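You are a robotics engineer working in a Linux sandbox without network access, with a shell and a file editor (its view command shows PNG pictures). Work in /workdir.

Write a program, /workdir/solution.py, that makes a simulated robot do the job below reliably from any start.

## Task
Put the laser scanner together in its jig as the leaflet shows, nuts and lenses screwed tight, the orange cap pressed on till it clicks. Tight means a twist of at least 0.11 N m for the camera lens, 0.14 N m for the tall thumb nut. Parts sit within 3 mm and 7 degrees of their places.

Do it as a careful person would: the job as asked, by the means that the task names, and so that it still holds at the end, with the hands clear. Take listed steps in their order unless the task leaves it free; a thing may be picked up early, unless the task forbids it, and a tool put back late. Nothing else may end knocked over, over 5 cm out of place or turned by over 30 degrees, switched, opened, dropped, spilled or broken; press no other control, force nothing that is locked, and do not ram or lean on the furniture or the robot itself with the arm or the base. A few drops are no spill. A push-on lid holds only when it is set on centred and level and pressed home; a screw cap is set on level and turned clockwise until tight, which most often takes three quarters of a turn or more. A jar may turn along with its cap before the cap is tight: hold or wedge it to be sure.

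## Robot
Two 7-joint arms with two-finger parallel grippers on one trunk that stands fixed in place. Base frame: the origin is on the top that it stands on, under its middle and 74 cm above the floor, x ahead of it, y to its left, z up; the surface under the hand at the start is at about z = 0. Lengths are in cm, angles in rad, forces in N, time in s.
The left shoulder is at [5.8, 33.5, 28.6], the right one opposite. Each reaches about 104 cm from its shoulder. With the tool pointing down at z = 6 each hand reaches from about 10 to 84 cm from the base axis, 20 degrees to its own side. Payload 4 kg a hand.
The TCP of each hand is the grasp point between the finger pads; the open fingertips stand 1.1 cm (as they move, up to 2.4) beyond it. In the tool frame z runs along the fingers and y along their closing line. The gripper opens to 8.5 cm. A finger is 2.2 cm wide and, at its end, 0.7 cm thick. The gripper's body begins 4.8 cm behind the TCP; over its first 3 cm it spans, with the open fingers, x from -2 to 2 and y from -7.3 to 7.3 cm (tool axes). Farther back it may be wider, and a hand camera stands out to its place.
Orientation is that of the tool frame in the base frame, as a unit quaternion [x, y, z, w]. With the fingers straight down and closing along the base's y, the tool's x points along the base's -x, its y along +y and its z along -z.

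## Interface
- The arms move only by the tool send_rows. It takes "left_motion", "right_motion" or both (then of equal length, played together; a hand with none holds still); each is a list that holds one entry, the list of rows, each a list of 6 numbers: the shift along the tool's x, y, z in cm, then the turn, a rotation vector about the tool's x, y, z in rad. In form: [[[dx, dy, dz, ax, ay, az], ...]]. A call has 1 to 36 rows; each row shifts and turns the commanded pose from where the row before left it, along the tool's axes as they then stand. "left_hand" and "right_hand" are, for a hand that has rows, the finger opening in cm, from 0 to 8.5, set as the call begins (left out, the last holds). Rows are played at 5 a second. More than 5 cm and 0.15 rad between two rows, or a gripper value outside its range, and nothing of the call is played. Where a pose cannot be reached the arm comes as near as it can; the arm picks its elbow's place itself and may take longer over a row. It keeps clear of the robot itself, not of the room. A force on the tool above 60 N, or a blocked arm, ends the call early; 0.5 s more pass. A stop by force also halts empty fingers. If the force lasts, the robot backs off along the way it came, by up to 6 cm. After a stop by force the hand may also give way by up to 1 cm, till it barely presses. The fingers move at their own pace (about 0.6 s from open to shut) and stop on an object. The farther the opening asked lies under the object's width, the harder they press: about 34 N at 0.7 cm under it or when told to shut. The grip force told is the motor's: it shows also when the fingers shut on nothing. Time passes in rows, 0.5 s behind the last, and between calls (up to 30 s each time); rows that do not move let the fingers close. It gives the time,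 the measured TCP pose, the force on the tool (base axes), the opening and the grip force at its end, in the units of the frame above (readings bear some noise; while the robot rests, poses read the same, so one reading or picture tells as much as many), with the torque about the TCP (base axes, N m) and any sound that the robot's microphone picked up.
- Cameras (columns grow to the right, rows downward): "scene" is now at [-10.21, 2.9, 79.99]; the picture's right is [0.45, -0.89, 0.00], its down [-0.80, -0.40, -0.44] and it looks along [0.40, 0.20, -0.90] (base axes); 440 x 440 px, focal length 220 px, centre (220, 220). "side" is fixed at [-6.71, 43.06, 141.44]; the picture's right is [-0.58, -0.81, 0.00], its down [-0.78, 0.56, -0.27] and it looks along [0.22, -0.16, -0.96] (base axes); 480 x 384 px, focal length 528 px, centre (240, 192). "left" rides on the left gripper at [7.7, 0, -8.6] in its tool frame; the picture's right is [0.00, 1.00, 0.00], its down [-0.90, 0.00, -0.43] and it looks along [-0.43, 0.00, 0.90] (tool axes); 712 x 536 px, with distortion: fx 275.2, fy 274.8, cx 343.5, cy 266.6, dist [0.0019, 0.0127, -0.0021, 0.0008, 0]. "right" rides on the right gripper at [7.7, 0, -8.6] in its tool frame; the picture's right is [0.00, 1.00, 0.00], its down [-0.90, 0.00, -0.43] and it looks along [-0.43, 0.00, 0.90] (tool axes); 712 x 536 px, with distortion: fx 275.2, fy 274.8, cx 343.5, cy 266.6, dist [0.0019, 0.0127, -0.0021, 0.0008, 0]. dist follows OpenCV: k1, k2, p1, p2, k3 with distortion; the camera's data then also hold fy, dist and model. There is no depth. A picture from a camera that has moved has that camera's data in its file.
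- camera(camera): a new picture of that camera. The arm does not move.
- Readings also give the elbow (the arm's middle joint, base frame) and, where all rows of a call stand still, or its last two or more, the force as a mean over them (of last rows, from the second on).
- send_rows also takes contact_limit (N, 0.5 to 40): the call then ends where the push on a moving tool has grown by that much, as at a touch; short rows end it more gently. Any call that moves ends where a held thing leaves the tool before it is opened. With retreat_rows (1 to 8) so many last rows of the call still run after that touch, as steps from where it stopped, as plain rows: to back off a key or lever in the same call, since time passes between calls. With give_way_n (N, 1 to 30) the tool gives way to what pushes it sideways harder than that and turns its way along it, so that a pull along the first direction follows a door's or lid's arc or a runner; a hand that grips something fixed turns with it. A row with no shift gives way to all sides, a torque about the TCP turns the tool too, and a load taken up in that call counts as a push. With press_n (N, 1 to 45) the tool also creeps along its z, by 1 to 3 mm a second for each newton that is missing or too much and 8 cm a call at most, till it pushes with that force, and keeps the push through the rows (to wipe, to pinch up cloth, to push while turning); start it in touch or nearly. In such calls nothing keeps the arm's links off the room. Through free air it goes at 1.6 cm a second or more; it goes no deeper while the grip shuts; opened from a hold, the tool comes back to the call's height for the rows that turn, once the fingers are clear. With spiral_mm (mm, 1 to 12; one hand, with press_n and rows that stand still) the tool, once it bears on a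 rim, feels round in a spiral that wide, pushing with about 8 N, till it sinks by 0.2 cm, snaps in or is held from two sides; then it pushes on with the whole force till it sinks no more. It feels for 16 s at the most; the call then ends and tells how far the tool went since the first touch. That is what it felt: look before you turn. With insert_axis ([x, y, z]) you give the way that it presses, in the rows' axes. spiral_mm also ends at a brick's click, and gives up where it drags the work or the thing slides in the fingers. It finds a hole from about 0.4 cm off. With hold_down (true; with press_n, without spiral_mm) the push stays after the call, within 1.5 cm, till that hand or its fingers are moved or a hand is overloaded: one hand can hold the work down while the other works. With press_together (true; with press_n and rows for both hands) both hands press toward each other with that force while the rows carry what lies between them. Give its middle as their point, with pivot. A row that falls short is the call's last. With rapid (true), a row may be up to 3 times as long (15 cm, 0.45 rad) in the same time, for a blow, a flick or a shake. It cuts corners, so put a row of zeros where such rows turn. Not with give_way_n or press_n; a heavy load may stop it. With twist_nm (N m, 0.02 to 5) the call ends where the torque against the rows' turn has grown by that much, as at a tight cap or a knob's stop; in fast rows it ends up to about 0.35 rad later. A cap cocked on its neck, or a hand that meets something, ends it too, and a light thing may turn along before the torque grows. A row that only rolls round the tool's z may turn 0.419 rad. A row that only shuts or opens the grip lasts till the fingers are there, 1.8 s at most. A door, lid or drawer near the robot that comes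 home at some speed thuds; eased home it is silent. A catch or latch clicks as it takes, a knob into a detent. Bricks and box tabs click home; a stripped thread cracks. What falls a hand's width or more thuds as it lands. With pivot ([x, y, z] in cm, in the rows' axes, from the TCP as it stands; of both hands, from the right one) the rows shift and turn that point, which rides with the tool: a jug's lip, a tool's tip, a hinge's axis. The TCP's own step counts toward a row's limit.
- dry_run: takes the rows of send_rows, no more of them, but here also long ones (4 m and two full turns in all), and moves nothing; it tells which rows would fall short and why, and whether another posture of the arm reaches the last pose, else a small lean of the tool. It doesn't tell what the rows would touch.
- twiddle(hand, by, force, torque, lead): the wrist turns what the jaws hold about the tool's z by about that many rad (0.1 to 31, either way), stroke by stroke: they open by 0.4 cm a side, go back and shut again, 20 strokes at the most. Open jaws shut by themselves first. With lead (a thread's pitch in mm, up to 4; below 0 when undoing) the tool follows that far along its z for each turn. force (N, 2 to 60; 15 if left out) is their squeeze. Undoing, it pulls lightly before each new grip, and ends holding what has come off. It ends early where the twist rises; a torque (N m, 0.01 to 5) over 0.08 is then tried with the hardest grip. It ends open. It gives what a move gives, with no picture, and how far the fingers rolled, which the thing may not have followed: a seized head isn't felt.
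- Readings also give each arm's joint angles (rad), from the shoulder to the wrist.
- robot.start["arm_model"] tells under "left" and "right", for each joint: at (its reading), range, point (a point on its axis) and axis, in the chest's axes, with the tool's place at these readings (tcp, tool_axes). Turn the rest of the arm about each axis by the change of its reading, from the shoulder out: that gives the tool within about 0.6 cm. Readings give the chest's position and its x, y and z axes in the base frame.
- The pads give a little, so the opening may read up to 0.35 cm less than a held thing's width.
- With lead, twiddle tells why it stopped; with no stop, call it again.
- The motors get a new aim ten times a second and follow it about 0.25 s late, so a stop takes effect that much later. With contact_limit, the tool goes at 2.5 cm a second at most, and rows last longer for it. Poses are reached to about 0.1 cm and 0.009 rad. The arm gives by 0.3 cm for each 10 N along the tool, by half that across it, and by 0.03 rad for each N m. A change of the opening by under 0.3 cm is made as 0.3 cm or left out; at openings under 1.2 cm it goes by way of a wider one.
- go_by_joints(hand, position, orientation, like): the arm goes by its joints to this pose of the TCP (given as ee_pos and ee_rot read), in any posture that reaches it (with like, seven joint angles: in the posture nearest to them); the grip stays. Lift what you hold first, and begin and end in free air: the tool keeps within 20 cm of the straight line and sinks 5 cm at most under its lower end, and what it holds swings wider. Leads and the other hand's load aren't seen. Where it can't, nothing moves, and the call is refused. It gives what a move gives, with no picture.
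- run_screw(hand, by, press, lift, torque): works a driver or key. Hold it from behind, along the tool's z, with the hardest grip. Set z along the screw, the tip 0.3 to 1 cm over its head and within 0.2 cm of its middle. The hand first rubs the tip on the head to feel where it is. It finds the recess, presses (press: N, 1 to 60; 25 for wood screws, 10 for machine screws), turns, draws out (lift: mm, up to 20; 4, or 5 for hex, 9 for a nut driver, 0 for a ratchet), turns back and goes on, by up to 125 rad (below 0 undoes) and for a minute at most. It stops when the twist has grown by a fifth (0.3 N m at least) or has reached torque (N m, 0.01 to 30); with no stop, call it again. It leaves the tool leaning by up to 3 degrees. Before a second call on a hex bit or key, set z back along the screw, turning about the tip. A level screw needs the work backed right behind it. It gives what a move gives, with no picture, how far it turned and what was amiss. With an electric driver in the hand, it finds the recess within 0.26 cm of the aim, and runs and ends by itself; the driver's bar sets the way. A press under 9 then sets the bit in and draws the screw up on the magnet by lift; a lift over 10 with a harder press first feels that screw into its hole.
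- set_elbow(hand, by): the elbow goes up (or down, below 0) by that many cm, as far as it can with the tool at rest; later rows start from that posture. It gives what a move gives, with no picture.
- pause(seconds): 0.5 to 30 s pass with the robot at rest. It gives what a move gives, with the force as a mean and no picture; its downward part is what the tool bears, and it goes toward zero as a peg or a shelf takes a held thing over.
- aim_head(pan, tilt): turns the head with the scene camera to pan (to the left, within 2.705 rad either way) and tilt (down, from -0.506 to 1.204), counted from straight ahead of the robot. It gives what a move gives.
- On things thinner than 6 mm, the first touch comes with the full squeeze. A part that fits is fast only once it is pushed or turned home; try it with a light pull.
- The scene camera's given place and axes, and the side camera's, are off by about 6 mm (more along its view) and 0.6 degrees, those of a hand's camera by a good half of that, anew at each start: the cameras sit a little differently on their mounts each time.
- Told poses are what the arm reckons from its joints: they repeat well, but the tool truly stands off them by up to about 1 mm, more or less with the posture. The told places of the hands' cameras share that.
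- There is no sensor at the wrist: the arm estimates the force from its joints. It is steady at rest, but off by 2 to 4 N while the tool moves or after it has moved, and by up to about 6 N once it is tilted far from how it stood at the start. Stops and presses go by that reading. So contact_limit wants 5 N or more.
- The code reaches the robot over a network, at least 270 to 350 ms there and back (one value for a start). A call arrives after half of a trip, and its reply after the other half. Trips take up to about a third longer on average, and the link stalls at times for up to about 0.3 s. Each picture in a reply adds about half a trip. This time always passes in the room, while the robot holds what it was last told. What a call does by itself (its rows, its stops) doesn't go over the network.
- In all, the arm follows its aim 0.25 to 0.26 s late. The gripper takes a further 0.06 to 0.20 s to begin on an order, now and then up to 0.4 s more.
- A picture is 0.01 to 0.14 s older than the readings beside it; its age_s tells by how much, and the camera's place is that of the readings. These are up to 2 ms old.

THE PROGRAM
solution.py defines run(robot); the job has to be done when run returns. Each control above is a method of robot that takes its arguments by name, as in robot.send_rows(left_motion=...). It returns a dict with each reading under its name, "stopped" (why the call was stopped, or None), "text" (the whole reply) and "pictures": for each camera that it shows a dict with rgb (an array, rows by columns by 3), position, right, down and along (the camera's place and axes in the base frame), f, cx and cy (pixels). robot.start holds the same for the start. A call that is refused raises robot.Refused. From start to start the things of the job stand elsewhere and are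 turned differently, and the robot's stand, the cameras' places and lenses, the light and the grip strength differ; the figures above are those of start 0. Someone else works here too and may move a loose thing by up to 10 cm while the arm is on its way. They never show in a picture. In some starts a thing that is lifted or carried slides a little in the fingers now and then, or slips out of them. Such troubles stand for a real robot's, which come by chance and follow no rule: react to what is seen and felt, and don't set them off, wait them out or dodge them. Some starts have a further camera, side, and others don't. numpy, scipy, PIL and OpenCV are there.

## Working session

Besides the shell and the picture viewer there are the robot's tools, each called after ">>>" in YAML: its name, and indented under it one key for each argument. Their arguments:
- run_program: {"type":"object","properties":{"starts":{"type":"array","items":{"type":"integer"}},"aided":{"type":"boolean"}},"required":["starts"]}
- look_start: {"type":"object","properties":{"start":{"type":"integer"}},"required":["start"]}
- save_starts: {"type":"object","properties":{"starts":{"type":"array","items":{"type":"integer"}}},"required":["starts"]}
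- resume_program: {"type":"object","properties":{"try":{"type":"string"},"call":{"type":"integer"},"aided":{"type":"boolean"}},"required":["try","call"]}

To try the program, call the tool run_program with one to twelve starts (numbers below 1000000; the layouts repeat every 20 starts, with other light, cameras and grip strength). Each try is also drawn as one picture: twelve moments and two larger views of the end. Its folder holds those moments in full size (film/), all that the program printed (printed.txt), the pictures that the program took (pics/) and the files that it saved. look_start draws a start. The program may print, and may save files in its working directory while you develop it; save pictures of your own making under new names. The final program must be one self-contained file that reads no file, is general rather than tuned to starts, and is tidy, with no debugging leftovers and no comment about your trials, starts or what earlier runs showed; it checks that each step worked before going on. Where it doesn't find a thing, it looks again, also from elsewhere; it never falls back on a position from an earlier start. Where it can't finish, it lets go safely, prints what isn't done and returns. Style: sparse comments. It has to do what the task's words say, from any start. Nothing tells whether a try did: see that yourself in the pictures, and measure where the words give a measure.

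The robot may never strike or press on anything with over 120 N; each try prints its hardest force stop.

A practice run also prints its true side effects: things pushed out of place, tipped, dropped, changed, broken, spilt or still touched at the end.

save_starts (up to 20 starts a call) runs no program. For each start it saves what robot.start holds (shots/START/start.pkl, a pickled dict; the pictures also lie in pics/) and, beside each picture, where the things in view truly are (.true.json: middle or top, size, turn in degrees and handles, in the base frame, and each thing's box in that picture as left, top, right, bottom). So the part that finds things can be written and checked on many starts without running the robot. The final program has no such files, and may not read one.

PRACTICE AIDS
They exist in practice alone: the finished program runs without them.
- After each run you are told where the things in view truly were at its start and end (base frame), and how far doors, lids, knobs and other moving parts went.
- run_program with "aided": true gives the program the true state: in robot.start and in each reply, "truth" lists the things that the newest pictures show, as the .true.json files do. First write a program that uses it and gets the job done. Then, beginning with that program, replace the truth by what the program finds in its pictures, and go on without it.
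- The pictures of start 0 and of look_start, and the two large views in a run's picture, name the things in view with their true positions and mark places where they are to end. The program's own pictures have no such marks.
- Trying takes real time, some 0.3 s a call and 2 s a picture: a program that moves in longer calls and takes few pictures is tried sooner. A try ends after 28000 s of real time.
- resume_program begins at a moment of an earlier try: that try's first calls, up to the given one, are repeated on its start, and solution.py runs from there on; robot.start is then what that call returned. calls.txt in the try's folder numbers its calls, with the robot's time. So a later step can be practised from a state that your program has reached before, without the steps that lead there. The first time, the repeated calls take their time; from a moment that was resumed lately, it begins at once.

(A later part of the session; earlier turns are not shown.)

>>> run_program:
  starts: [1010,1011,1012,1013,1014,1015,1016,1017,1018,1019]
  aided: true

```text
start 1010: the program ran to its end; ended at 2248 s after 767 calls; force stops 0; side effects: none; picture: runs/020_start1010/film.png
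truly, at the start (base frame, cm): assembly jig middle [28.4, 8.9, 1.2], turned -5.0 degrees; back shell middle [42.7, 37.4, 4.0], turned 82.0 degrees; flat battery middle [16.0, 34.8, 0.5], turned 91.0 degrees; circuit card middle [21.4, 23.5, 2.1], turned -90.0 degrees; front cover middle [31.6, 36.8, 1.9], turned 90.0 degrees; laser module middle [16.1, -18.5, 0.9], turned 91.0 degrees; camera module middle [14.7, -26.6, 1.5], turned 90.0 degrees; lamp ring middle [33.1, -15.2, 1.3], turned -13.0 degrees; camera module middle [26.6, -16.0, 2.9], turned -45.0 degrees; lamp ring middle [25.9, -26.1, 1.3], turned 128.0 degrees; camera lens middle [43.8, -20.6, 2.5], turned 104.0 degrees; tall thumb nut middle [43.6, -15.6, 2.0], turned -171.0 degrees; camera lens middle [47.4, -27.4, 1.4], turned 92.0 degrees; tall thumb nut middle [38.7, -23.4, 2.0], turned 27.0 degrees; laser window cap middle [26.7, -39.6, 1.2], turned -65.0 degrees; laser scanner leaflet middle [57.2, 2.7, 13.3], turned -90.0 degrees
truly, at the end (base frame, cm): assembly jig middle [28.4, 8.9, 1.2], turned -5.0 degrees; back shell middle [27.7, 9.0, 4.0], turned -5.0 degrees; flat battery middle [28.2, 7.0, 3.2], turned -5.0 degrees; circuit card middle [28.6, 10.8, 3.2], turned 175.0 degrees; front cover middle [28.4, 8.9, 4.0], turned -5.0 degrees; laser module middle [28.4, 8.9, 4.0], turned -126.0 degrees; camera module middle [35.6, 8.2, 4.0], turned 85.0 degrees; lamp ring middle [21.2, 9.5, 5.6], turned 30.0 degrees; camera module middle [21.3, 9.5, 4.0], turned -4.0 degrees; lamp ring middle [35.6, 8.2, 5.6], turned 174.0 degrees; camera lens middle [35.6, 8.2, 7.1], turned 124.0 degrees; tall thumb nut middle [25.3, 9.2, 6.2], turned 106.0 degrees; camera lens middle [21.3, 9.5, 7.1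], turned 130.0 degrees; tall thumb nut middle [31.5, 8.6, 6.2], turned -74.0 degrees; laser window cap middle [28.4, 8.9, 5.9], turned 3.0 degrees; casing parts board middle [31.4, 29.0, 0.8], turned -90.0 degrees
Setback: the battery slipped out.
Setback: there is no free way for the left arm.
Setback: there is no free way for the left arm.
Setback: there is no free way for the left arm.
Setback: there is no free way for the left arm.
Setback: the laser is no longer there.
Setback: the camera slipped out.

start 1011: the program ran to its end; ended at 1926 s after 608 calls; force stops 0; side effects: none; picture: runs/020_start1011/film.png
truly, at the start (base frame, cm): assembly jig middle [27.8, 4.0, 1.2], turned -10.0 degrees; back shell middle [41.3, 32.9, 3.9], turned 94.0 degrees; flat battery middle [18.5, 40.6, 2.1], turned -153.0 degrees; circuit card middle [20.7, 23.9, 2.1], turned -89.0 degrees; front cover middle [26.6, 26.9, 1.9], turned 96.0 degrees; laser module middle [24.6, -12.8, 0.9], turned -175.0 degrees; camera module middle [43.1, -14.0, 2.6], turned -49.0 degrees; lamp ring middle [42.5, -39.0, 1.2], turned -113.0 degrees; camera module middle [34.2, -34.5, 2.9], turned 135.0 degrees; lamp ring middle [41.1, -21.8, 1.3], turned 75.0 degrees; camera lens middle [20.1, -24.3, 2.5], turned -101.0 degrees; tall thumb nut middle [39.9, -32.5, 2.0], turned 170.0 degrees; camera lens middle [28.1, -22.2, 2.5], turned -108.0 degrees; tall thumb nut middle [28.5, -31.6, 2.0], turned 121.0 degrees; laser window cap middle [28.4, -41.9, 0.7], turned 18.0 degrees; laser scanner leaflet middle [57.6, 1.7, 13.3], turned -89.0 degrees
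truly, at the end (base frame, cm): assembly jig middle [27.8, 4.0, 1.2], turned -10.0 degrees; back shell middle [27.1, 4.2, 4.0], turned -10.0 degrees; flat battery middle [27.5, 2.2, 3.2], turned 170.0 degrees; circuit card middle [28.2, 5.9, 3.2], turned 170.0 degrees; front cover middle [27.8, 4.1, 4.0], turned 170.0 degrees; laser module middle [27.8, 4.1, 4.0], turned 152.0 degrees; camera module middle [34.9, 2.8, 4.0], turned -99.0 degrees; lamp ring middle [20.8, 5.3, 5.6], turned 124.0 degrees; camera module middle [20.7, 5.3, 4.0], turned 171.0 degrees; lamp ring middle [34.9, 2.8, 5.6], turned 119.0 degrees; camera lens middle [34.9, 2.8, 7.1], turned -87.0 degrees; tall thumb nut middle [30.9, 3.5, 6.2], turned -126.0 degrees; camera lens middle [20.7, 5.3, 7.1], turned -153.0 degrees; tall thumb nut middle [24.8, 4.6, 6.2], turned 109.0 degrees; laser window cap middle [27.8, 4.1, 5.9], turned -58.0 degrees; casing parts board middle [30.6, 29.6, 0.8], turned -89.0 degrees
Setback: the battery is not in its place.

start 1012: the program ran to its end; ended at 2087 s after 630 calls; force stops 0; side effects: none; picture: runs/020_start1012/film.png
truly, at the start (base frame, cm): assembly jig middle [29.4, 27.0, 1.2], turned 35.0 degrees; back shell middle [44.4, 60.2, 3.5], turned -89.0 degrees; flat battery middle [17.0, 64.2, 0.5], turned -91.0 degrees; front cover middle [30.6, 54.0, 1.9], turned -89.0 degrees; laser module middle [21.0, 12.1, 0.9], turned -1.0 degrees; camera module middle [36.4, -2.0, 2.9], turned 114.0 degrees; lamp ring middle [33.7, 7.9, 1.3], turned -48.0 degrees; camera module middle [27.7, 5.1, 2.9], turned -13.0 degrees; lamp ring middle [28.8, -13.7, 1.3], turned -180.0 degrees; camera lens middle [13.8, -11.0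, 1.4], turned -92.0 degrees; tall thumb nut middle [28.9, -6.8, 2.0], turned -13.0 degrees; camera lens middle [40.4, -11.0, 2.5], turned -177.0 degrees; tall thumb nut middle [41.1, 14.4, 1.1], turned -70.0 degrees; laser window cap middle [19.9, -4.3, 1.5], turned 178.0 degrees; optics parts board middle [31.4, -2.0, 1.0], turned -90.0 degrees; laser scanner leaflet middle [58.1, 25.1, 13.3], turned -89.0 degrees
truly, at the end (base frame, cm): assembly jig middle [29.4, 27.0, 1.2], turned 35.0 degrees; back shell middle [28.8, 26.6, 4.0], turned 35.0 degrees; flat battery middle [30.4, 25.5, 3.2], turned 35.0 degrees; front cover middle [29.4, 27.0, 4.0], turned -146.0 degrees; laser module middle [29.4, 27.0, 4.0], turned 65.0 degrees; camera module middle [23.5, 22.9, 4.0], turned 124.0 degrees; lamp ring middle [35.3, 31.1, 5.6], turned 34.0 degrees; camera module middle [35.3, 31.1, 4.0], turned -54.0 degrees; lamp ring middle [23.5, 22.9, 5.6], turned -161.0 degrees; camera lens middle [23.5, 22.9, 7.1], turned -147.0 degrees; tall thumb nut middle [26.8, 25.2, 6.2], turned -17.0 degrees; camera lens middle [35.3, 31.1, 7.1], turned -127.0 degrees; tall thumb nut middle [31.9, 28.8, 6.2], turned -159.0 degrees; laser window cap middle [29.4, 27.0, 5.9], turned 144.0 degrees; casing parts board middle [31.6, 54.0, 0.8], turned -89.0 degrees

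start 1013: the program ran to its end; ended at 1728 s after 547 calls; force stops 0; side effects: none; picture: runs/020_start1013/film.png
truly, at the start (base frame, cm): assembly jig middle [26.5, 2.1, 1.2], turned 174.0 degrees; back shell middle [34.2, 33.7, 4.1], turned -93.0 degrees; flat battery middle [25.0, 27.2, 2.1], turned 53.0 degrees; circuit card middle [15.4, 29.0, 2.1], turned -93.0 degrees; front cover middle [23.5, 43.9, 1.9], turned -78.0 degrees; laser module middle [32.5, -30.2, 2.9], turned 129.0 degrees; camera module middle [37.4, -17.9, 2.9], turned -76.0 degrees; lamp ring middle [38.6, -26.8, 1.3], turned 55.0 degrees; camera module middle [15.2, -23.0, 2.9], turned -10.0 degrees; lamp ring middle [22.6, -20.8, 1.3], turned 140.0 degrees; camera lens middle [29.7, -16.4, 2.5], turned -175.0 degrees; tall thumb nut middle [26.8, -9.0, 1.2], turned 113.0 degrees; camera lens middle [23.3, -27.0, 2.5], turned 161.0 degrees; tall thumb nut middle [8.5, -12.2, 1.2], turned -144.0 degrees; laser window cap middle [35.6, -12.5, 1.5], turned -6.0 degrees; laser scanner leaflet middle [52.7, 5.9, 13.3], turned -88.0 degrees
truly, at the end (base frame, cm): assembly jig middle [26.5, 2.1, 1.2], turned 174.0 degrees; back shell middle [27.2, 2.0, 4.0], turned 174.0 degrees; flat battery middle [26.7, 3.9, 3.2], turned -6.0 degrees; circuit card middle [26.3, 0.3, 3.2], turned -6.0 degrees; front cover middle [26.5, 2.1, 4.0], turned 174.0 degrees; laser module middle [26.5, 2.1, 4.0], turned 104.0 degrees; camera module middle [33.6, 1.4, 4.0], turned 86.0 degrees; lamp ring middle [33.6, 1.3, 5.6], turned 114.0 degrees; camera module middle [19.3, 2.8, 4.0], turned -5.0 degrees; lamp ring middle [19.3, 2.8, 5.6], turned 171.0 degrees; camera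 lens middle [19.3, 2.8, 7.1], turned 175.0 degrees; tall thumb nut middle [29.6, 1.8, 6.2], turned 166.0 degrees; camera lens middle [33.6, 1.4, 7.1], turned -143.0 degrees; tall thumb nut middle [23.4, 2.4, 6.2], turned -156.0 degrees; laser window cap middle [26.5, 2.1, 5.9], turned -138.0 degrees; casing parts board middle [25.7, 34.0, 0.8], turned -93.0 degrees

start 1014: the program ran to its end; ended at 1767 s after 582 calls; force stops 0; side effects: none; picture: runs/020_start1014/film.png
truly, at the start (base frame, cm): assembly jig middle [31.1, 10.8, 1.2], turned -165.0 degrees; back shell middle [44.0, 35.2, 4.1], turned -90.0 degrees; flat battery middle [22.7, 43.6, 2.1], turned -114.0 degrees; circuit card middle [25.5, 29.5, 2.1], turned -90.0 degrees; front cover middle [32.0, 45.3, 1.9], turned 107.0 degrees; laser module middle [46.1, -16.5, 2.9], turned 178.0 degrees; camera module middle [41.1, -35.6, 2.4], turned 74.0 degrees; lamp ring middle [39.5, -9.7, 1.3], turned 174.0 degrees; camera module middle [33.4, -20.5, 2.9], turned -65.0 degrees; lamp ring middle [36.3, -30.0, 1.3], turned 26.0 degrees; camera lens middle [51.1, -27.6, 1.4], turned -99.0 degrees; tall thumb nut middle [23.4, -25.7, 2.0], turned -90.0 degrees; camera lens middle [22.9, -31.2, 2.5], turned -167.0 degrees; tall thumb nut middle [47.2, -4.2, 1.2], turned -24.0 degrees; laser window cap middle [29.6, -25.4, 1.5], turned 102.0 degrees; laser scanner leaflet middle [62.3, 11.6, 13.3], turned -92.0 degrees
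truly, at the end (base frame, cm): assembly jig middle [31.1, 10.8, 1.2], turned -165.0 degrees; back shell middle [31.8, 11.0, 4.0], turned -166.0 degrees; flat battery middle [30.7, 12.6, 3.2], turned -165.0 degrees; circuit card middle [31.6, 9.1, 3.2], turned -166.0 degrees; front cover middle [31.1, 10.8, 4.0], turned -165.0 degrees; laser module middle [31.1, 10.8, 4.0], turned 175.0 degrees; camera module middle [38.1, 12.6, 4.0], turned -165.0 degrees; lamp ring middle [24.2, 9.0, 5.6], turned -64.0 degrees; camera module middle [24.2, 9.0, 4.0], turned 15.0 degrees; lamp ring middle [38.1, 12.6, 5.6], turned 122.0 degrees; camera lens middle [38.1, 12.6, 7.1], turned -43.0 degrees; tall thumb nut middle [34.1, 11.6, 6.2], turned -48.0 degrees; camera lens middle [24.2, 9.0, 7.1], turned 172.0 degrees; tall thumb nut middle [28.1, 10.0, 6.2], turned 71.0 degrees; laser window cap middle [31.1, 10.8, 5.9], turned 104.0 degrees; casing parts board middle [35.5, 35.0, 0.8], turned -90.0 degrees

start 1015: the program ran to its end; ended at 1938 s after 663 calls; force stops 0; side effects: none; picture: runs/020_start1015/film.png
truly, at the start (base frame, cm): assembly jig middle [35.6, 19.1, 1.2], turned 31.0 degrees; back shell middle [47.9, 53.3, 4.0], turned 54.0 degrees; flat battery middle [29.2, 55.7, 2.1], turned 69.0 degrees; circuit card middle [24.5, 43.0, 2.1], turned -96.0 degrees; front cover middle [34.0, 47.4, 1.9], turned -96.0 degrees; laser module middle [52.4, -16.1, 0.9], turned 90.0 degrees; camera module middle [42.2, -16.3, 2.9], turned -114.0 degrees; lamp ring middle [35.7, -2.8, 1.3], turned -131.0 degrees; camera module middle [33.4, -17.6, 2.9], turned -94.0 degrees; lamp ring middle [22.9, -20.2, 1.1], turned -161.0 degrees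; camera lens middle [24.7, -0.6, 2.5], turned -44.0 degrees; tall thumb nut middle [30.7, -23.5, 2.0], turned -89.0 degrees; camera lens middle [27.4, -10.0, 2.5], turned -88.0 degrees; tall thumb nut middle [53.4, -19.6, 1.1], turned 89.0 degrees; laser window cap middle [46.4, -24.9, 1.1], turned -104.0 degrees; laser scanner leaflet middle [62.3, 18.2, 13.3], turned -92.0 degrees
truly, at the end (base frame, cm): assembly jig middle [35.6, 19.1, 1.2], turned 31.0 degrees; back shell middle [35.0, 18.8, 4.0], turned 31.0 degrees; flat battery middle [36.6, 17.6, 3.2], turned 31.0 degrees; circuit card middle [34.7, 20.7, 3.2], turned -149.0 degrees; front cover middle [35.6, 19.1, 4.0], turned -149.0 degrees; laser module middle [35.6, 19.1, 4.0], turned 46.0 degrees; camera module middle [29.4, 15.4, 4.0], turned -58.0 degrees; lamp ring middle [41.9, 22.8, 5.6], turned -172.0 degrees; camera module middle [41.8, 22.8, 4.0], turned 32.0 degrees; lamp ring middle [29.4, 15.4, 5.6], turned 38.0 degrees; camera lens middle [41.8, 22.8, 7.1], turned 40.0 degrees; tall thumb nut middle [33.0, 17.5, 6.2], turned -87.0 degrees; camera lens middle [29.4, 15.4, 7.1], turned -39.0 degrees; tall thumb nut middle [38.3, 20.7, 6.2], turned -124.0 degrees; laser window cap middle [35.6, 19.1, 5.9], turned 55.0 degrees; casing parts board middle [35.0, 47.3, 0.8], turned -96.0 degrees
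Setback: the camera slipped out.
Setback: the nut slipped out.
Setback: the fingers missed the nut.

start 1016: the program ran to its end; ended at 1739 s after 581 calls; force stops 0; side effects: none; picture: runs/020_start1016/film.png
truly, at the start (base frame, cm): assembly jig middle [31.9, 12.3, 1.2], turned -37.0 degrees; back shell middle [43.5, 48.5, 3.6], turned -71.0 degrees; flat battery middle [15.2, 45.9, 0.5], turned -64.0 degrees; circuit card middle [21.1, 33.5, 2.1], turned -89.0 degrees; front cover middle [30.0, 39.1, 1.9], turned -89.0 degrees; laser module middle [23.8, -29.2, 2.9], turned 157.0 degrees; camera module middle [19.3, -28.5, 2.9], turned -9.0 degrees; lamp ring middle [17.9, -22.4, 1.2], turned -165.0 degrees; camera module middle [40.7, -6.2, 2.9], turned 128.0 degrees; lamp ring middle [30.5, -22.5, 1.3], turned -101.0 degrees; camera lens middle [26.1, -10.8, 2.5], turned 140.0 degrees; tall thumb nut middle [32.2, -4.2, 1.2], turned -170.0 degrees; camera lens middle [36.3, -16.5, 2.5], turned -50.0 degrees; tall thumb nut middle [23.5, -21.1, 2.0], turned 117.0 degrees; laser window cap middle [16.9, -9.0, 1.0], turned 75.0 degrees; laser scanner leaflet middle [57.7, 10.8, 13.3], turned -90.0 degrees
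truly, at the end (base frame, cm): assembly jig middle [31.9, 12.3, 1.2], turned -37.0 degrees; back shell middle [31.3, 12.7, 4.0], turned -37.0 degrees; flat battery middle [30.8, 10.9, 3.2], turned 143.0 degrees; circuit card middle [33.0, 13.8, 3.2], turned -37.0 degrees; front cover middle [32.0, 12.3, 4.0], turned 143.0 degrees; laser module middle [31.9, 12.3, 4.0], turned -160.0 degrees; camera module middle [37.7, 8.0, 4.0], turned -37.0 degrees; lamp ring middle [26.2, 16.6, 5.6], turned 143.0 degrees; camera module middle [26.2, 16.6, 4.0], turned 144.0 degrees; lamp ring middle [37.7, 8.0, 5.6], turned -71.0 degrees; camera lens middle [37.7, 8.0, 7.1], turned 162.0 degrees; tall thumb nut middle [34.4, 10.4, 6.2], turned 166.0 degrees; camera lens middle [26.2, 16.6, 7.1], turned -11.0 degrees; tall thumb nut middle [29.4, 14.2, 6.2], turned 124.0 degrees; laser window cap middle [31.9, 12.3, 5.9], turned -60.0 degrees; casing parts board middle [31.0, 39.1, 0.8], turned -89.0 degrees

start 1017: the program ran to its end; ended at 1722 s after 563 calls; force stops 0; side effects: none; picture: runs/020_start1017/film.png
truly, at the start (base frame, cm): assembly jig middle [27.2, 6.2, 1.2], turned -148.0 degrees; back shell middle [43.1, 33.5, 4.1], turned -91.0 degrees; flat battery middle [24.8, 39.8, 2.1], turned -91.0 degrees; circuit card middle [24.5, 28.3, 2.1], turned -91.0 degrees; front cover middle [33.6, 33.5, 1.9], turned -91.0 degrees; laser module middle [23.9, -27.3, 2.9], turned 151.0 degrees; camera module middle [35.8, -25.1, 2.9], turned 166.0 degrees; lamp ring middle [36.0, -12.7, 1.3], turned 159.0 degrees; camera module middle [32.4, -31.4, 2.9], turned -162.0 degrees; lamp ring middle [43.2, -30.8, 1.3], turned 50.0 degrees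; camera lens middle [29.7, -11.9, 2.5], turned -88.0 degrees; tall thumb nut middle [25.6, -10.7, 2.0], turned -178.0 degrees; camera lens middle [53.7, -21.7, 1.4], turned -91.0 degrees; tall thumb nut middle [46.0, -10.2, 2.0], turned 139.0 degrees; laser window cap middle [25.7, -19.1, 1.5], turned 122.0 degrees; laser scanner leaflet middle [63.5, 7.7, 13.3], turned -90.0 degrees
truly, at the end (base frame, cm): assembly jig middle [27.2, 6.2, 1.2], turned -148.0 degrees; back shell middle [27.8, 6.6, 4.0], turned -148.0 degrees; flat battery middle [26.2, 7.8, 3.2], turned -148.0 degrees; circuit card middle [28.2, 4.6, 3.2], turned -148.0 degrees; front cover middle [27.2, 6.2, 4.0], turned -148.0 degrees; laser module middle [27.2, 6.2, 4.0], turned -143.0 degrees; camera module middle [33.3, 10.0, 4.0], turned -147.0 degrees; lamp ring middle [21.0, 2.4, 5.6], turned 62.0 degrees; camera module middle [21.1, 2.4, 4.0], turned 123.0 degrees; lamp ring middle [33.3, 10.0, 5.6], turned 84.0 degrees; camera lens middle [21.1, 2.4, 7.1], turned -68.0 degrees; tall thumb nut middle [24.6, 4.6, 6.2], turned 53.0 degrees; camera lens middle [33.3, 10.0, 7.1], turned -47.0 degrees; tall thumb nut middle [29.8, 7.8, 6.2], turned 162.0 degrees; laser window cap middle [27.2, 6.2, 5.9], turned -139.0 degrees; casing parts board middle [34.6, 33.5, 0.8], turned -91.0 degrees
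Setback: the shell slipped out.

start 1018: the program ran to its end; ended at 1571 s after 495 calls; force stops 0; side effects: none; picture: runs/020_start1018/film.png
truly, at the start (base frame, cm): assembly jig middle [36.1, 9.0, 1.2], turned -5.0 degrees; back shell middle [43.3, 40.4, 4.1], turned -83.0 degrees; flat battery middle [24.2, 43.8, 2.1], turned -83.0 degrees; circuit card middle [25.8, 32.4, 2.1], turned -83.0 degrees; front cover middle [30.5, 44.1, 1.9], turned -85.0 degrees; laser module middle [26.4, -12.3, 2.9], turned -135.0 degrees; camera module middle [41.6, -30.3, 2.9], turned 13.0 degrees; lamp ring middle [37.5, -20.7, 1.3], turned -113.0 degrees; camera module middle [26.1, -24.9, 2.9], turned 167.0 degrees; lamp ring middle [34.5, -29.7, 1.3], turned -30.0 degrees; camera lens middle [24.4, -17.7, 2.5], turned 137.0 degrees; tall thumb nut middle [46.9, -29.1, 2.0], turned -88.0 degrees; camera lens middle [23.8, -31.3, 2.5], turned 113.0 degrees; tall thumb nut middle [43.3, -9.4, 1.2], turned -137.0 degrees; laser window cap middle [37.7, -10.7, 1.1], turned -1.0 degrees; laser scanner leaflet middle [63.3, 1.8, 13.3], turned -91.0 degrees
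truly, at the end (base frame, cm): assembly jig middle [36.1, 9.0, 1.2], turned -5.0 degrees; back shell middle [35.4, 9.1, 4.0], turned -5.0 degrees; flat battery middle [36.0, 7.2, 3.2], turned -5.0 degrees; circuit card middle [36.3, 10.8, 3.2], turned 175.0 degrees; front cover middle [36.1, 9.0, 4.0], turned 175.0 degrees; laser module middle [36.1, 9.0, 4.0], turned -109.0 degrees; camera module middle [28.9, 9.7, 4.0], turned -4.0 degrees; lamp ring middle [43.3, 8.3, 5.6], turned -97.0 degrees; camera module middle [43.3, 8.4, 4.0], turned 176.0 degrees; lamp ring middle [28.9, 9.6, 5.6], turned -73.0 degrees; camera lens middle [43.3, 8.4, 7.1], turned -166.0 degrees; tall thumb nut middle [39.2, 8.7, 6.2], turned -47.0 degrees; camera lens middle [28.9, 9.7, 7.1], turned -171.0 degrees; tall thumb nut middle [33.0, 9.3, 6.2], turned -126.0 degrees; laser window cap middle [36.1, 9.0, 5.9], turned -65.0 degrees; casing parts board middle [34.9, 39.1, 0.8], turned -82.0 degrees

start 1019: the program ran to its end; ended at 1746 s after 555 calls; force stops 0; side effects: none; picture: runs/020_start1019/film.png
truly, at the start (base frame, cm): assembly jig middle [29.1, -1.0, 1.2], turned -170.0 degrees; back shell middle [44.8, 36.8, 4.1], turned -90.0 degrees; flat battery middle [24.4, 46.4, 2.1], turned 48.0 degrees; circuit card middle [26.4, 31.1, 2.1], turned -90.0 degrees; front cover middle [35.3, 36.6, 1.9], turned -90.0 degrees; laser module middle [30.9, -29.0, 2.9], turned -138.0 degrees; camera module middle [50.7, -19.3, 2.6], turned 125.0 degrees; lamp ring middle [34.2, -13.2, 1.3], turned 128.0 degrees; camera module middle [45.5, -13.7, 2.9], turned -76.0 degrees; lamp ring middle [24.5, -30.4, 1.3], turned -13.0 degrees; camera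 lens middle [32.2, -23.8, 2.5], turned -36.0 degrees; tall thumb nut middle [17.9, -21.4, 1.1], turned 10.0 degrees; camera lens middle [29.8, -33.6, 2.5], turned 89.0 degrees; tall thumb nut middle [40.9, -18.8, 2.0], turned 148.0 degrees; laser window cap middle [44.3, -25.9, 1.5], turned 77.0 degrees; laser scanner leaflet middle [63.0, 5.6, 13.3], turned -89.0 degrees
truly, at the end (base frame, cm): assembly jig middle [29.1, -1.0, 1.2], turned -170.0 degrees; back shell middle [29.8, -0.9, 4.0], turned -171.0 degrees; flat battery middle [28.8, 0.9, 3.2], turned -171.0 degrees; circuit card middle [29.4, -2.8, 3.2], turned -171.0 degrees; front cover middle [29.1, -1.0, 4.0], turned -171.0 degrees; laser module middle [29.1, -1.0, 4.0], turned -93.0 degrees; camera module middle [36.2, 0.2, 4.0], turned -79.0 degrees; lamp ring middle [22.0, -2.2, 5.6], turned -134.0 degrees; camera module middle [22.0, -2.2, 4.0], turned -79.0 degrees; lamp ring middle [36.2, 0.2, 5.6], turned -39.0 degrees; camera lens middle [36.2, 0.2, 7.1], turned 40.0 degrees; tall thumb nut middle [26.0, -1.5, 6.2], turned 67.0 degrees; camera lens middle [22.0, -2.2, 7.1], turned 137.0 degrees; tall thumb nut middle [32.2, -0.5, 6.2], turned 88.0 degrees; laser window cap middle [29.1, -1.0, 5.9], turned 41.0 degrees; casing parts board middle [36.3, 36.6, 0.8], turned -90.0 degrees
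Setback: the ring can't be got at.
```

```bash
cd /workdir; cat lg.sh sb.sh; for s in 1010 1011 1015 1019; do echo == $s; ./sb.sh 020 $s | cut -c1-200; done
```

```text
#!/bin/bash
# lg.sh run start from to : compact log
awk -v a=$3 -v b=$4 '{n=substr($1,2)+0; if(n>=a&&n<=b) print}' runs/$1_start$2/log.txt | sed -e 's/stopped in row \([0-9]*\) ([a-z]* hand): the force on the tool changed.*/touch r\1/' -e 's/ c[0-9]*\]/]/' -e 's/send_rows //' -e "s/'//g" -e 's/  */ /g' -e 's/\[ /[/g' | cut -c1-${5:-210}
#!/bin/bash
# sb.sh run start : setbacks only
grep -E 'SETBACK|CHAOS|REFUSED|WRONG|survey$|clearing|SLID|Traceback|Error' runs/$1_start$2/log.txt | sed -e 's/ c[0-9]*\]/]/' -e "s/'//g" -e 's/  */ /g' -e 's/\[ /[/g' -e 's/!!! SETBACK [A-Za-z]* //' -e 's/@ .assemble, advance,*/@/' | cut -c1-${3:-130}
== 1010
[123 t311] the battery slipped out @ carry, pick, move, rows, call]
[195 t464] there is no free way for the left arm @ carry, pick, travel, fly, route]
[204 t484] there is no free way for the left arm @ carry, pick, travel, fly, route]
[213 t499] there is no free way for the left arm @ carry, pick, travel, fly, route]
[213 t499] survey
[249 t600] there is no free way for the left arm @ carry, pick, travel, fly, route]
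[260 t624] the laser is no longer there @ carry, pick]
[372 t895] the camera slipped out @ carry, set_down, travel, fly, move, rows, call]
[484 t1134] held SLID moved [0.1 -0. 0.78] [-0. 1. 0.] cover [28.36 8.93 6.58] tilt 1 | true tilt 1 err [-0.04 -0.07 -0.12] dyaw 0
== 1011
[144 t368] verdict False !!! REVIEW WRONG
[144 t368] the battery is not in its place @]
== 1015
[177 t410] REFUSED go_by_joints it found no way there; nothing moved
[253 t547] the camera slipped out @ carry, insert, hover, travel, fly, move, rows, call]
[341 t722] the nut slipped out @ carry, set_down, travel, fly, swing, call]
[445 t1123] the fingers missed the nut @ carry, pick]
== 1019
[402 t1230] clearing lens left w2.8 play 0.8 cost 1.4 lean 6 hold [-0.05 -0. 1.38] table [35.03 15.71 3.03] lean 8
[428 t1284] the ring cant be got at @ carry, clearing]
```

```bash
cd /workdir && ./lg.sh 020 1010 180 275 200; echo; ./lg.sh 020 1011 112 160 200
```

```text
[180 t432] . left {contact_limit: 20} p [28.55 6.95 11.86] F [-0.3 2. 0.5] w 1.79 g 0.0 
[181 t434] . left {left_hand: 8.5} p [28.52 6.99 11.82] F [-0.1 1.9 0.5] w 8.48 g 0.1 
[187 t448] align dz -0.00 moved [0.04 -0.05] jig [28.31 8.77 1.21] tilt 0 | true tilt 0 err [-0.09 -0.13 0.01] dyaw 0.2
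[187 t448] fit sight 0.63 pics [49, 50, 51] moved [-0. 0.04 -0.02] 2.1deg battery [28.18 6.91 3.08] tilt 2 | true tilt 180 err [-0.12 -0.09 -0.12] dyaw 0.2
[187 t448] fit sight 0.43 pics [49, 50, 51] moved [0.08 0.04 -0.21] 0.9deg battery [28.26 6.92 3.24] tilt 1 | true tilt 180 err [-0.04 -0.08 0.04] dyaw 0.8
[187 t448] fit sight 0.31 pics [49, 50, 51] moved [0.07 0.02 0.02] 1.2deg battery [28.24 6.9 3.82] tilt 1 | true tilt 180 err [-0.06 -0.1 0.62] dyaw 0.3
[187 t448] sight 0.63 battery [28.18 6.91 3.08] tilt 2 | true tilt 180 err [-0.12 -0.09 -0.12] dyaw 0.2
[187 t448] verdict True 
[187 t448] === attempt laser 3
[187 t448] plan left w1.8 play 1.4 cost 4.7 lean 30 hold [0.43 -0. 1.91] table [38.07 -8.03 2.68] lean 60
[194 t461] find [laser] pics [52, 53, 54]
[194 t461] 0.71 laser [15.97 -18.59 0.71] tilt 90 | true tilt 90 err [-0.13 -0.09 -0.19]
[194 t461] plan left w1.22 play 1.4 cost 8.3 lean 60 hold [0.08 -0. 3.56] seat
[194 t461] pick
[195 t464] . left {left_hand: 2.62} p [11.85 -18.38 9.3 ] F [-0.4 1.6 -0.1] w 2.65 g 0.1 
[195 t464] !!! SETBACK Setback there is no free way for the left arm @ [assemble, advance, carry, pick, travel, fly, route]
[195 t464] === attempt laser 3
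[195 t464] plan left w1.22 play 1.4 cost 8.3 lean 60 hold [0.08 -0. 3.56] seat
[196 t468] . left {left_hand: 8.5} p [11.85 -18.38 9.3 ] F [-0.5 1.7 -0.2] w 8.53 g 0.1 
[203 t480] find [laser] pics [55, 56, 57]
[203 t480] 0.71 laser [15.94 -18.58 0.73] tilt 89 | true tilt 90 err [-0.16 -0.08 -0.17]
[203 t480] plan left w1.22 play 1.4 cost 8.2 lean 59 hold [0.08 -0. 3.3 ] seat
[203 t480] pick
[204 t484] . left {left_hand: 2.62} p [17.67 -22.48 9.11] F [-2.6 0.7 -1.5] w 2.65 g 0.0 
[204 t484] !!! SETBACK Setback there is no free way for the left arm @ [assemble, advance, carry, pick, travel, fly, route]
[204 t484] === attempt laser 3
[204 t484] plan left w1.22 play 1.4 cost 8.1 lean 59 hold [0.08 -0. 3.56] seat
[205 t487] . left {left_hand: 8.5} p [17.67 -22.48 9.11] F [-2.6 0.5 -1.6] w 8.48 g 0.1 
[212 t496] find [laser] pics [58, 59, 60]
[212 t496] 0.68 laser [15.93 -18.56 0.69] tilt 89 | true tilt 90 err [-0.17 -0.06 -0.21]
[212 t496] plan left w1.22 play 1.4 cost 8.3 lean 59 hold [0.08 -0. 3.56] seat
[212 t496] pick
[213 t499] . left {left_hand: 2.62} p [17.69 -22.43 9.12] F [-0.8 1.4 0.3] w 2.65 g 0.1 
[213 t499] !!! SETBACK Setback there is no free way for the left arm @ [assemble, advance, carry, pick, travel, fly, route]
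[213 t499] === attempt laser 3
[213 t499] survey
[214 t502] . left {left_hand: 8.5} p [17.69 -22.43 9.11] F [-0.9 1.5 0.3] w 8.53 g 0.1 
[235 t552] find [cover] pics 9
[235 t552] 0.99 cover [31.48 36.74 1.85] tilt 0 | true tilt 0 err [-0.12 -0.06 -0.05] dyaw 0.2
[235 t552] find [laser, ring, ring, cap] pics 9
[235 t552] 0.92 ring [25.84 -26.15 1.23] tilt 0 | true tilt 0 err [-0.06 -0.05 -0.07]
[235 t552] 0.68 ring [33. -15.25 1.23] tilt 0 | true tilt 0 err [-0.1 -0.05 -0.07]
[235 t552] 0.67 laser [15.97 -18.54 0.77] tilt 90 | true tilt 90 err [-0.13 -0.04 -0.13]
[235 t552] 0.66 cap [26.64 -39.67 1.11] tilt 31 | true tilt 33 err [-0.06 -0.07 -0.09]
[235 t552] find [camera, camera, nut, nut, lens, lens] pics 9
[235 t552] 0.67 lens [43.72 -20.62 2.35] tilt 3 | true tilt 0 err [-0.08 -0.02 -0.15]
[235 t552] 0.65 camera [14.67 -26.62 1.5 ] tilt 90 | true tilt 90 err [-0.03 -0.02 -0. ] dyaw -28.4
[235 t552] 0.52 camera [26.51 -16.04 2.88] tilt 0 | true tilt 0 err [-0.09 -0.04 -0.02] dyaw 0.6
[235 t552] 0.50 nut [38.58 -23.45 1.94] tilt 0 | true tilt 0 err [-0.12 -0.05 -0.06]
[235 t552] 0.49 lens [47.24 -27.51 1.4 ] tilt 90 | true tilt 90 err [-0.16 -0.11 -0. ]
[235 t552] 0.39 nut [43.55 -15.68 1.77] tilt 3 | true tilt 0 err [-0.05 -0.08 -0.23]
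[235 t552] plan left w1.22 play 1.4 cost 7.9 lean 60 hold [0.36 -0. 3.56] seat
[239 t579] . right {contact_limit: 20} p [13.96 -68.02 21.94] F [0.3 0.6 1.5] w 8.53 g 0.0 
[248 t596] find [laser] pics [70, 71, 72]
[248 t596] 0.68 laser [15.93 -18.56 0.68] tilt 89 | true tilt 90 err [-0.17 -0.06 -0.22]
[248 t596] plan left w1.22 play 1.4 cost 8.2 lean 59 hold [0.08 -0. 3.56] seat
[248 t596] pick
[249 t600] . left {left_hand: 2.62} p [17.77 -22.42 9.19] F [-1.5 1.8 1.6] w 2.65 g 0.0 
[249 t600] !!! SETBACK Setback there is no free way for the left arm @ [assemble, advance, carry, pick, travel, fly, route]
[249 t600] === attempt laser 3
[249 t600] plan left w1.22 play 1.4 cost 8.3 lean 59 hold [0.08 -0. 3.56] seat
[250 t603] . left {left_hand: 8.5} p [17.77 -22.41 9.18] F [-1.5 1.8 1.7] w 8.53 g 0.0 
[257 t617] find [laser] pics [73, 74, 75]
[257 t617] 0.67 laser [15.98 -18.58 0.72] tilt 90 | true tilt 90 err [-0.12 -0.08 -0.18]
[257 t617] plan left w1.8 play 1.4 cost 5.0 lean 30 hold [0.71 -0. 2.04] table [35.2 -4.88 2.5 ] lean 60
[257 t617] pick
[258 t621] . left {left_hand: 3.2} p [11.7 -18.48 9.1 ] F [-1.7 1.6 0.5] w 3.25 g 0.0 
[260 t624] fit pick 0.07 pics [76] moved [-0.01 0.01 -0. ] 0.2deg laser [15.96 -18.57 0.72] tilt 90 | true tilt 90 err [2.96 -7.17 -0.18]
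[260 t624] !!! SETBACK Setback the laser is no longer there @ [assemble, advance, carry, pick]
[260 t624] === attempt laser 3
[260 t624] plan left w1.8 play 1.4 cost 5.1 lean 30 hold [0.71 -0. 2.04] table [38.19 -4.51 2.5 ] lean 60
[261 t628] . left {left_hand: 8.5} p [12.61 -18.56 7.99] F [0.9 2. 0.3] w 8.53 g 0.1 
[269 t648] find [laser] pics [77, 78, 79]
[269 t648] find [laser] pics [77, 78, 79]
[269 t648] 0.55 laser [12.93 -11.51 0.9 ] tilt 90 | true tilt 90 err [-0.07 -0.11 -0. ]
[269 t648] plan right w1.8 play 1.4 cost 4.3 lean 30 hold [0.43 -0. 1.91] table [40.31 -57.76 2.68] lean 60

[115 t308] find [battery] pics [33, 34, 35]
[115 t308] 0.59 battery [18.34 40.38 1.96] tilt 3 | true tilt 0 err [-0.16 -0.22 -0.14] dyaw -0.7
[115 t308] plan right w7.0 play 1.4 cost 5.0 lean 10 hold [-0. -0. 1.91] seat
[115 t308] pick
[121 t327] fit pick 0.68 pics [36] moved [0.15 0.12 -0.01] 2.8deg battery [18.49 40.5 1.95] tilt 1 | true tilt 0 err [-0.01 -0.1 -0.15] dyaw 0.5
[122 t330] . right {contact_limit: 20} p [18.75 39.92 7.8 ] F [0. -0.3 1.7] w 8.51 g 0.1 
[123 t332] . right {contact_limit: 8} p [18.6 40.43 3.79] F [-1.2 -0.8 2.4] w 8.51 g 0.0 
[124 t334] . right {right_hand: 0.0} p [18.6 40.42 3.84] F [-1.2 -0.8 2.6] w 7.0 g 29.5 
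[125 t335] insert
[129 t345] . right {contact_limit: 20} p [27.35 1.97 8.81] F [0.2 0.2 1.6] w 7.0 g 29.9 
[130 t346] . right {contact_limit: 20} p [27.34 1.91 7.11] F [0.7 -0.5 1. ] w 7.0 g 29.7 
[131 t346] held moved [-0.09 -0. 0.03] [-0. -2. 0.] battery [27.42 2.01 5.27] tilt 2 | true tilt 0 err [0.02 -0.19 -0.13] dyaw 0.7
[131 t346] align dz 0.04 moved [0.04 -0.01] jig [27.81 3.88 1.21] tilt 0 | true tilt 0 err [0.01 -0.12 0.01] dyaw -0.0
[132 t348] . right {contact_limit: 10} p [27.48 1.88 6.16] F [-0.5 0. 1.4] w 7.0 g 29.1 
[133 t352] . right {contact_limit: 5} p [27.43 1.86 4.96] F [0.2 0.6 1.9] w 7.0 g 30.0 STOP touch r11
[133 t352] lower stopped -0.01 above
[134 t354] . right {press_n: 8, insert_axis: [-0.16658423681447093, 0.0025638181907196855, 0.9860238936664901]} p [27.44 1.9 4.93] F [-0.1 -1. 7.5] w 7.0 g 30.0 
[135 t356] . right {right_hand: 7.8} p [27.42 1.9 4.94] F [0.9 -0.2 0.9] w 7.88 g 0.1 
[137 t359] . right {contact_limit: 20} p [27.25 0.89 10.8 ] F [-0.5 0.4 0.6] w 7.88 g 0.0 
[138 t360] . right {right_hand: 8.5} p [27.24 0.89 10.81] F [-1.2 0.4 1. ] w 8.47 g 0.0 
[144 t368] align dz 0.03 moved [-0.03 -0.01] jig [27.78 3.87 1.22] tilt 0 | true tilt 0 err [-0.02 -0.13 0.02] dyaw -0.1
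[144 t368] fit sight 0.57 pics [38, 39, 40] moved [0.05 0.19 0.02] 7.5deg battery [27.47 2.21 3.12] tilt 7 | true tilt 0 err [-0.03 0.01 -0.08] dyaw -0.0
[144 t368] fit sight 0.55 pics [38, 39, 40] moved [0.03 0.07 -0.34] 1.9deg battery [27.45 2.08 3.12] tilt 2 | true tilt 0 err [-0.05 -0.12 -0.08] dyaw -0.3
[144 t368] fit sight 0.29 pics [38, 39, 40] moved [0.06 -0.03 -0.09] 2.1deg battery [27.48 1.98 3.71] tilt 2 | true tilt 0 err [-0.02 -0.22 0.51] dyaw -0.1
[144 t368] sight 0.57 battery [27.47 2.21 3.12] tilt 7 | true tilt 0 err [-0.03 0.01 -0.08] dyaw -0.0
[144 t368] verdict False !!! REVIEW WRONG
[144 t368] !!! SETBACK Setback the battery is not in its place @ [assemble, advance]
[144 t368] === attempt battery 2
[150 t384] find [battery] pics [41, 42, 43]
[156 t393] align dz 0.01 moved [-0.02 0.01] jig [27.76 3.87 1.22] tilt 0 | true tilt 0 err [-0.04 -0.13 0.02] dyaw -0.0
[156 t393] fit sight 0.68 pics [44, 45, 46] moved [0.01 0.15 0.03] 5.5deg battery [27.43 2.17 3.13] tilt 5 | true tilt 0 err [-0.07 -0.03 -0.07] dyaw -0.2
[156 t393] fit sight 0.59 pics [44, 45, 46] moved [0.02 -0.05 -0.15] 0.5deg battery [27.44 1.97 3.3 ] tilt 0 | true tilt 0 err [-0.06 -0.23 0.1 ] dyaw -0.1
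[156 t393] fit sight 0.48 pics [44, 45, 46] moved [0.02 0.08 -0.2 ] 1.8deg battery [27.43 2.09 3.6 ] tilt 2 | true tilt 0 err [-0.07 -0.11 0.4 ] dyaw 0.1
[156 t393] sight 0.68 battery [27.43 2.17 3.13] tilt 5 | true tilt 0 err [-0.07 -0.03 -0.07] dyaw -0.2
[156 t393] plan right w1.0 play 1.4 cost 1.9 lean 5 hold [0. -0. 2.65] seat
[156 t393] pick
[157 t396] . right {right_hand: 2.4} p [29.3 -0.89 10.52] F [-0.9 -0.6 0.4] w 2.35 g 0.1 
[159 t400] fit pick 0.55 pics [47] moved [0.01 0. 0.01] 0.6deg battery [27.44 2.17 3.13] tilt 5 | true tilt 0 err [-0.06 -0.03 -0.07] dyaw 0.4
[160 t402] . right {contact_limit: 20} p [27.37 1.58 9.68] F [0. 0. 1.7] w 2.35 g 0.0 
```

```bash
cd /workdir && ./lg.sh 020 1019 392 450 200; ./lg.sh 020 1015 432 460 200
```

```text
[396 t1215] align dz -0.12 moved [0.02 0.04] jig [29.18 -0.94 1.22] tilt 0 | true tilt 0 err [0.08 0.06 0.02] dyaw -0.4
[396 t1215] fit sight 0.76 pics [92, 93, 94] moved [-0.01 -0.06 -0.07] 0.1deg ring [22.18 -2.22 5.48] tilt 0 | true tilt 0 err [0.08 -0.02 -0.12]
[396 t1215] fit sight 0.50 pics [92, 93, 94] moved [0.02 0.04 -0.25] 1.8deg ring [22.22 -2.12 5.65] tilt 2 | true tilt 0 err [0.12 0.08 0.05]
[396 t1215] fit sight 0.33 pics [92, 93, 94] moved [-0.03 -0.05 0.06] 2.2deg ring [22.16 -2.21 6.31] tilt 2 | true tilt 0 err [0.06 -0.01 0.71]
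[396 t1215] sight 0.76 ring [22.18 -2.22 5.48] tilt 0 | true tilt 0 err [0.08 -0.02 -0.12]
[396 t1215] verdict True 
[396 t1215] === attempt ring 10
[396 t1215] plan left w4.2 play 1.4 cost 2.7 lean 0 hold [-0. -0. 2.] seat
[402 t1230] find [ring] pics [95, 96, 97]
[402 t1230] 0.76 ring [24.57 -30.35 1.06] tilt 1 | true tilt 0 err [0.07 0.05 -0.24]
[402 t1230] plan None
[402 t1230] clearing lens left w2.8 play 0.8 cost 1.4 lean 6 hold [-0.05 -0. 1.38] table [35.03 15.71 3.03] lean 8
[402 t1230] pick
[403 t1234] . left {left_hand: 3.5999999999999996} p [23.87 -31.82 10.57] F [0.1 -2.6 -2.5] w 3.63 g 0.0 
[405 t1237] fit pick 0.62 pics [98] moved [-0.02 0.01 -0.04] 0.7deg lens [29.94 -33.52 2.25] tilt 1 | true tilt 0 err [0.14 0.08 -0.25]
[406 t1239] . left {contact_limit: 20} p [29.83 -32.92 7.62] F [-0.6 -2.2 -2.4] w 3.63 g 0.0 
[407 t1242] . left {contact_limit: 8} p [29.81 -33.45 3.66] F [-0.1 -4.5 -0.9] w 3.63 g 0.0 
[408 t1244] . left {left_hand: 0.0} p [29.83 -33.43 3.7 ] F [-0.6 -4.5 -0.5] w 2.81 g 32.2 
[409 t1245] set_down
[413 t1256] . left {contact_limit: 20} p [34.93 15.8 7.02] F [0.9 -3.1 0.8] w 2.81 g 31.6 
[414 t1257] . left {contact_limit: 10} p [34.94 15.7 4.52] F [-0.7 -2.2 -1. ] w 2.81 g 32.2 
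[415 t1261] . left {contact_limit: 5} p [34.93 15.73 2.92] F [-0.2 -3.3 1. ] w 2.81 g 32.2 STOP touch r13
[415 t1261] lower stopped -0.13 above
[416 t1262] . left {left_hand: 4.199999999999999} p [34.94 15.72 2.91] F [0.1 -3.5 0.4] w 4.25 g 0.0 
[417 t1264] === attempt ring 10
[417 t1264] plan None
[418 t1266] . left {left_hand: 8.5} p [34.26 16.12 8.86] F [-0.9 -3.6 -1.5] w 8.46 g 0.1 
[427 t1284] . left {contact_limit: 20} p [22.78 -34.27 9.52] F [-0.5 -4.2 -1.2] w 8.46 g 0.1 
[428 t1284] find [ring] pics [99, 100, 101]
[428 t1284] 0.78 ring [24.64 -30.32 1.1 ] tilt 1 | true tilt 0 err [0.14 0.08 -0.2 ]
[428 t1284] plan None
[428 t1284] !!! SETBACK Setback the ring cant be got at @ [assemble, advance, carry, clearing]
[428 t1284] === attempt ring 10
[428 t1284] plan None
[434 t1303] find [ring] pics [102, 103, 104]
[434 t1303] 0.70 ring [24.55 -30.33 1.15] tilt 0 | true tilt 0 err [0.05 0.07 -0.15]
[434 t1303] plan left w4.2 play 1.4 cost 2.9 lean 0 hold [-0. -0. 2.] seat
[434 t1303] pick
[435 t1306] . left {left_hand: 5.6} p [26.88 -17.47 9.73] F [-0.8 -4.4 -0.5] w 5.62 g 0.2 
[437 t1309] fit pick 0.71 pics [105] moved [0.06 0. -0.02] 0.3deg ring [24.61 -30.33 1.13] tilt 1 | true tilt 0 err [0.11 0.07 -0.17]
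[438 t1312] . left {contact_limit: 20} p [24.61 -30.31 7.09] F [-0.6 -5.8 -1.5] w 5.62 g 0.3 
[439 t1314] . left {contact_limit: 8} p [24.57 -30.25 3.14] F [0.8 -3.2 0.8] w 5.62 g 0.0 
[440 t1316] . left {left_hand: 0.0} p [24.57 -30.27 3.18] F [0.2 -3.7 0.5] w 4.13 g 32.6 
[441 t1318] insert
[444 t1325] . left {contact_limit: 20} p [36.19 0.21 11.61] F [0.4 -3.9 -0.1] w 4.13 g 31.9 
[445 t1327] . left {contact_limit: 20} p [36.21 0.19 9.93] F [-1.8 -1.9 -0.2] w 4.13 g 32.0 
[446 t1327] held moved [-0.06 0. 0.02] [0. -0. 0.] ring [36.24 0.19 7.93] tilt 0 | true tilt 0 err [0.04 -0.01 -0.07]
[446 t1327] align dz -0.14 moved [-0.07 0.02] jig [29.11 -0.92 1.22] tilt 0 | true tilt 0 err [0.01 0.08 0.02] dyaw -0.5
[447 t1329] . left {contact_limit: 10} p [36.21 0.17 8.71] F [-1.3 -3.6 0.1] w 4.13 g 32.1 
[448 t1332] . left {contact_limit: 5} p [36.23 0.18 7.5 ] F [-1.9 -2.8 -0.9] w 4.13 g 32.0 STOP touch r11
[448 t1332] lower stopped 0.09 above
[449 t1335] . left {press_n: 8} p [36.26 0.15 7.49] F [-3.4 -1.1 7.4] w 4.13 g 31.6 
[450 t1337] . left {left_hand: 5.0} p [36.25 0.15 7.49] F [-1.7 -3.6 -0.6] w 4.99 g 0.0 
[437 t1108] find [nut, lens] pics [104, 105, 106]
[437 t1108] 0.71 nut [30.62 -23.56 1.89] tilt 2 | true tilt 0 err [-0.08 -0.06 -0.11]
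[437 t1108] plan right w2.2 play 1.4 cost 2.0 lean 2 hold [0. -0. 2.62] seat
[437 t1108] pick
[438 t1111] . right {right_hand: 3.6} p [34.73 -21.9 10.29] F [-1. -1.2 0.4] w 3.6 g 0.1 
[440 t1114] fit pick 0.72 pics [107] moved [-0.03 -0.02 -0.01] 0.2deg nut [30.59 -23.58 1.88] tilt 2 | true tilt 0 err [-0.11 -0.08 -0.12]
[441 t1116] . right {contact_limit: 20} p [30.74 -23.7 8.49] F [1.1 -0.5 1.5] w 3.6 g 0.0 
[442 t1118] . right {contact_limit: 8} p [30.72 -23.59 4.51] F [-0.1 0.7 3.2] w 3.6 g 0.1 
[443 t1120] . right {right_hand: 0.0} p [30.72 -23.59 4.52] F [0.1 0.8 3.2] w 0.0 g 24.8 
[444 t1122] . right {right_hand: 3.6} p [30.72 -23.59 4.52] F [0.2 0.6 3.1] w 3.6 g 0.0 
[445 t1123] !!! SETBACK Setback the fingers missed the nut @ [assemble, advance, carry, pick]
[445 t1123] === attempt nut 8
[445 t1123] plan right w2.2 play 1.4 cost 2.0 lean 2 hold [0. -0. 2.62] seat
[446 t1125] . right {right_hand: 8.5} p [30.74 -23.74 10.51] F [0. -0.2 -1.4] w 8.51 g 0.0 
[452 t1137] find [nut, lens] pics [108, 109, 110]
[452 t1137] find [nut] pics [108, 109, 110]
[452 t1137] 0.59 nut [32.21 -17.14 1.96] tilt 0 | true tilt 0 err [-0.09 -0.14 -0.04]
[452 t1137] plan right w2.2 play 1.4 cost 1.9 lean 0 hold [0. -0. 2.62] seat
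[458 t1152] find [nut, lens] pics [111, 112, 113]
[458 t1152] 0.57 nut [32.25 -17.14 1.96] tilt 0 | true tilt 0 err [-0.05 -0.14 -0.04]
[458 t1152] plan right w2.2 play 1.4 cost 2.0 lean 0 hold [0. -0. 2.62] seat
[458 t1152] pick
[459 t1156] . right {right_hand: 3.6} p [35.35 -14.01 10.35] F [-1.2 -0.2 0. ] w 3.56 g 0.0 
```

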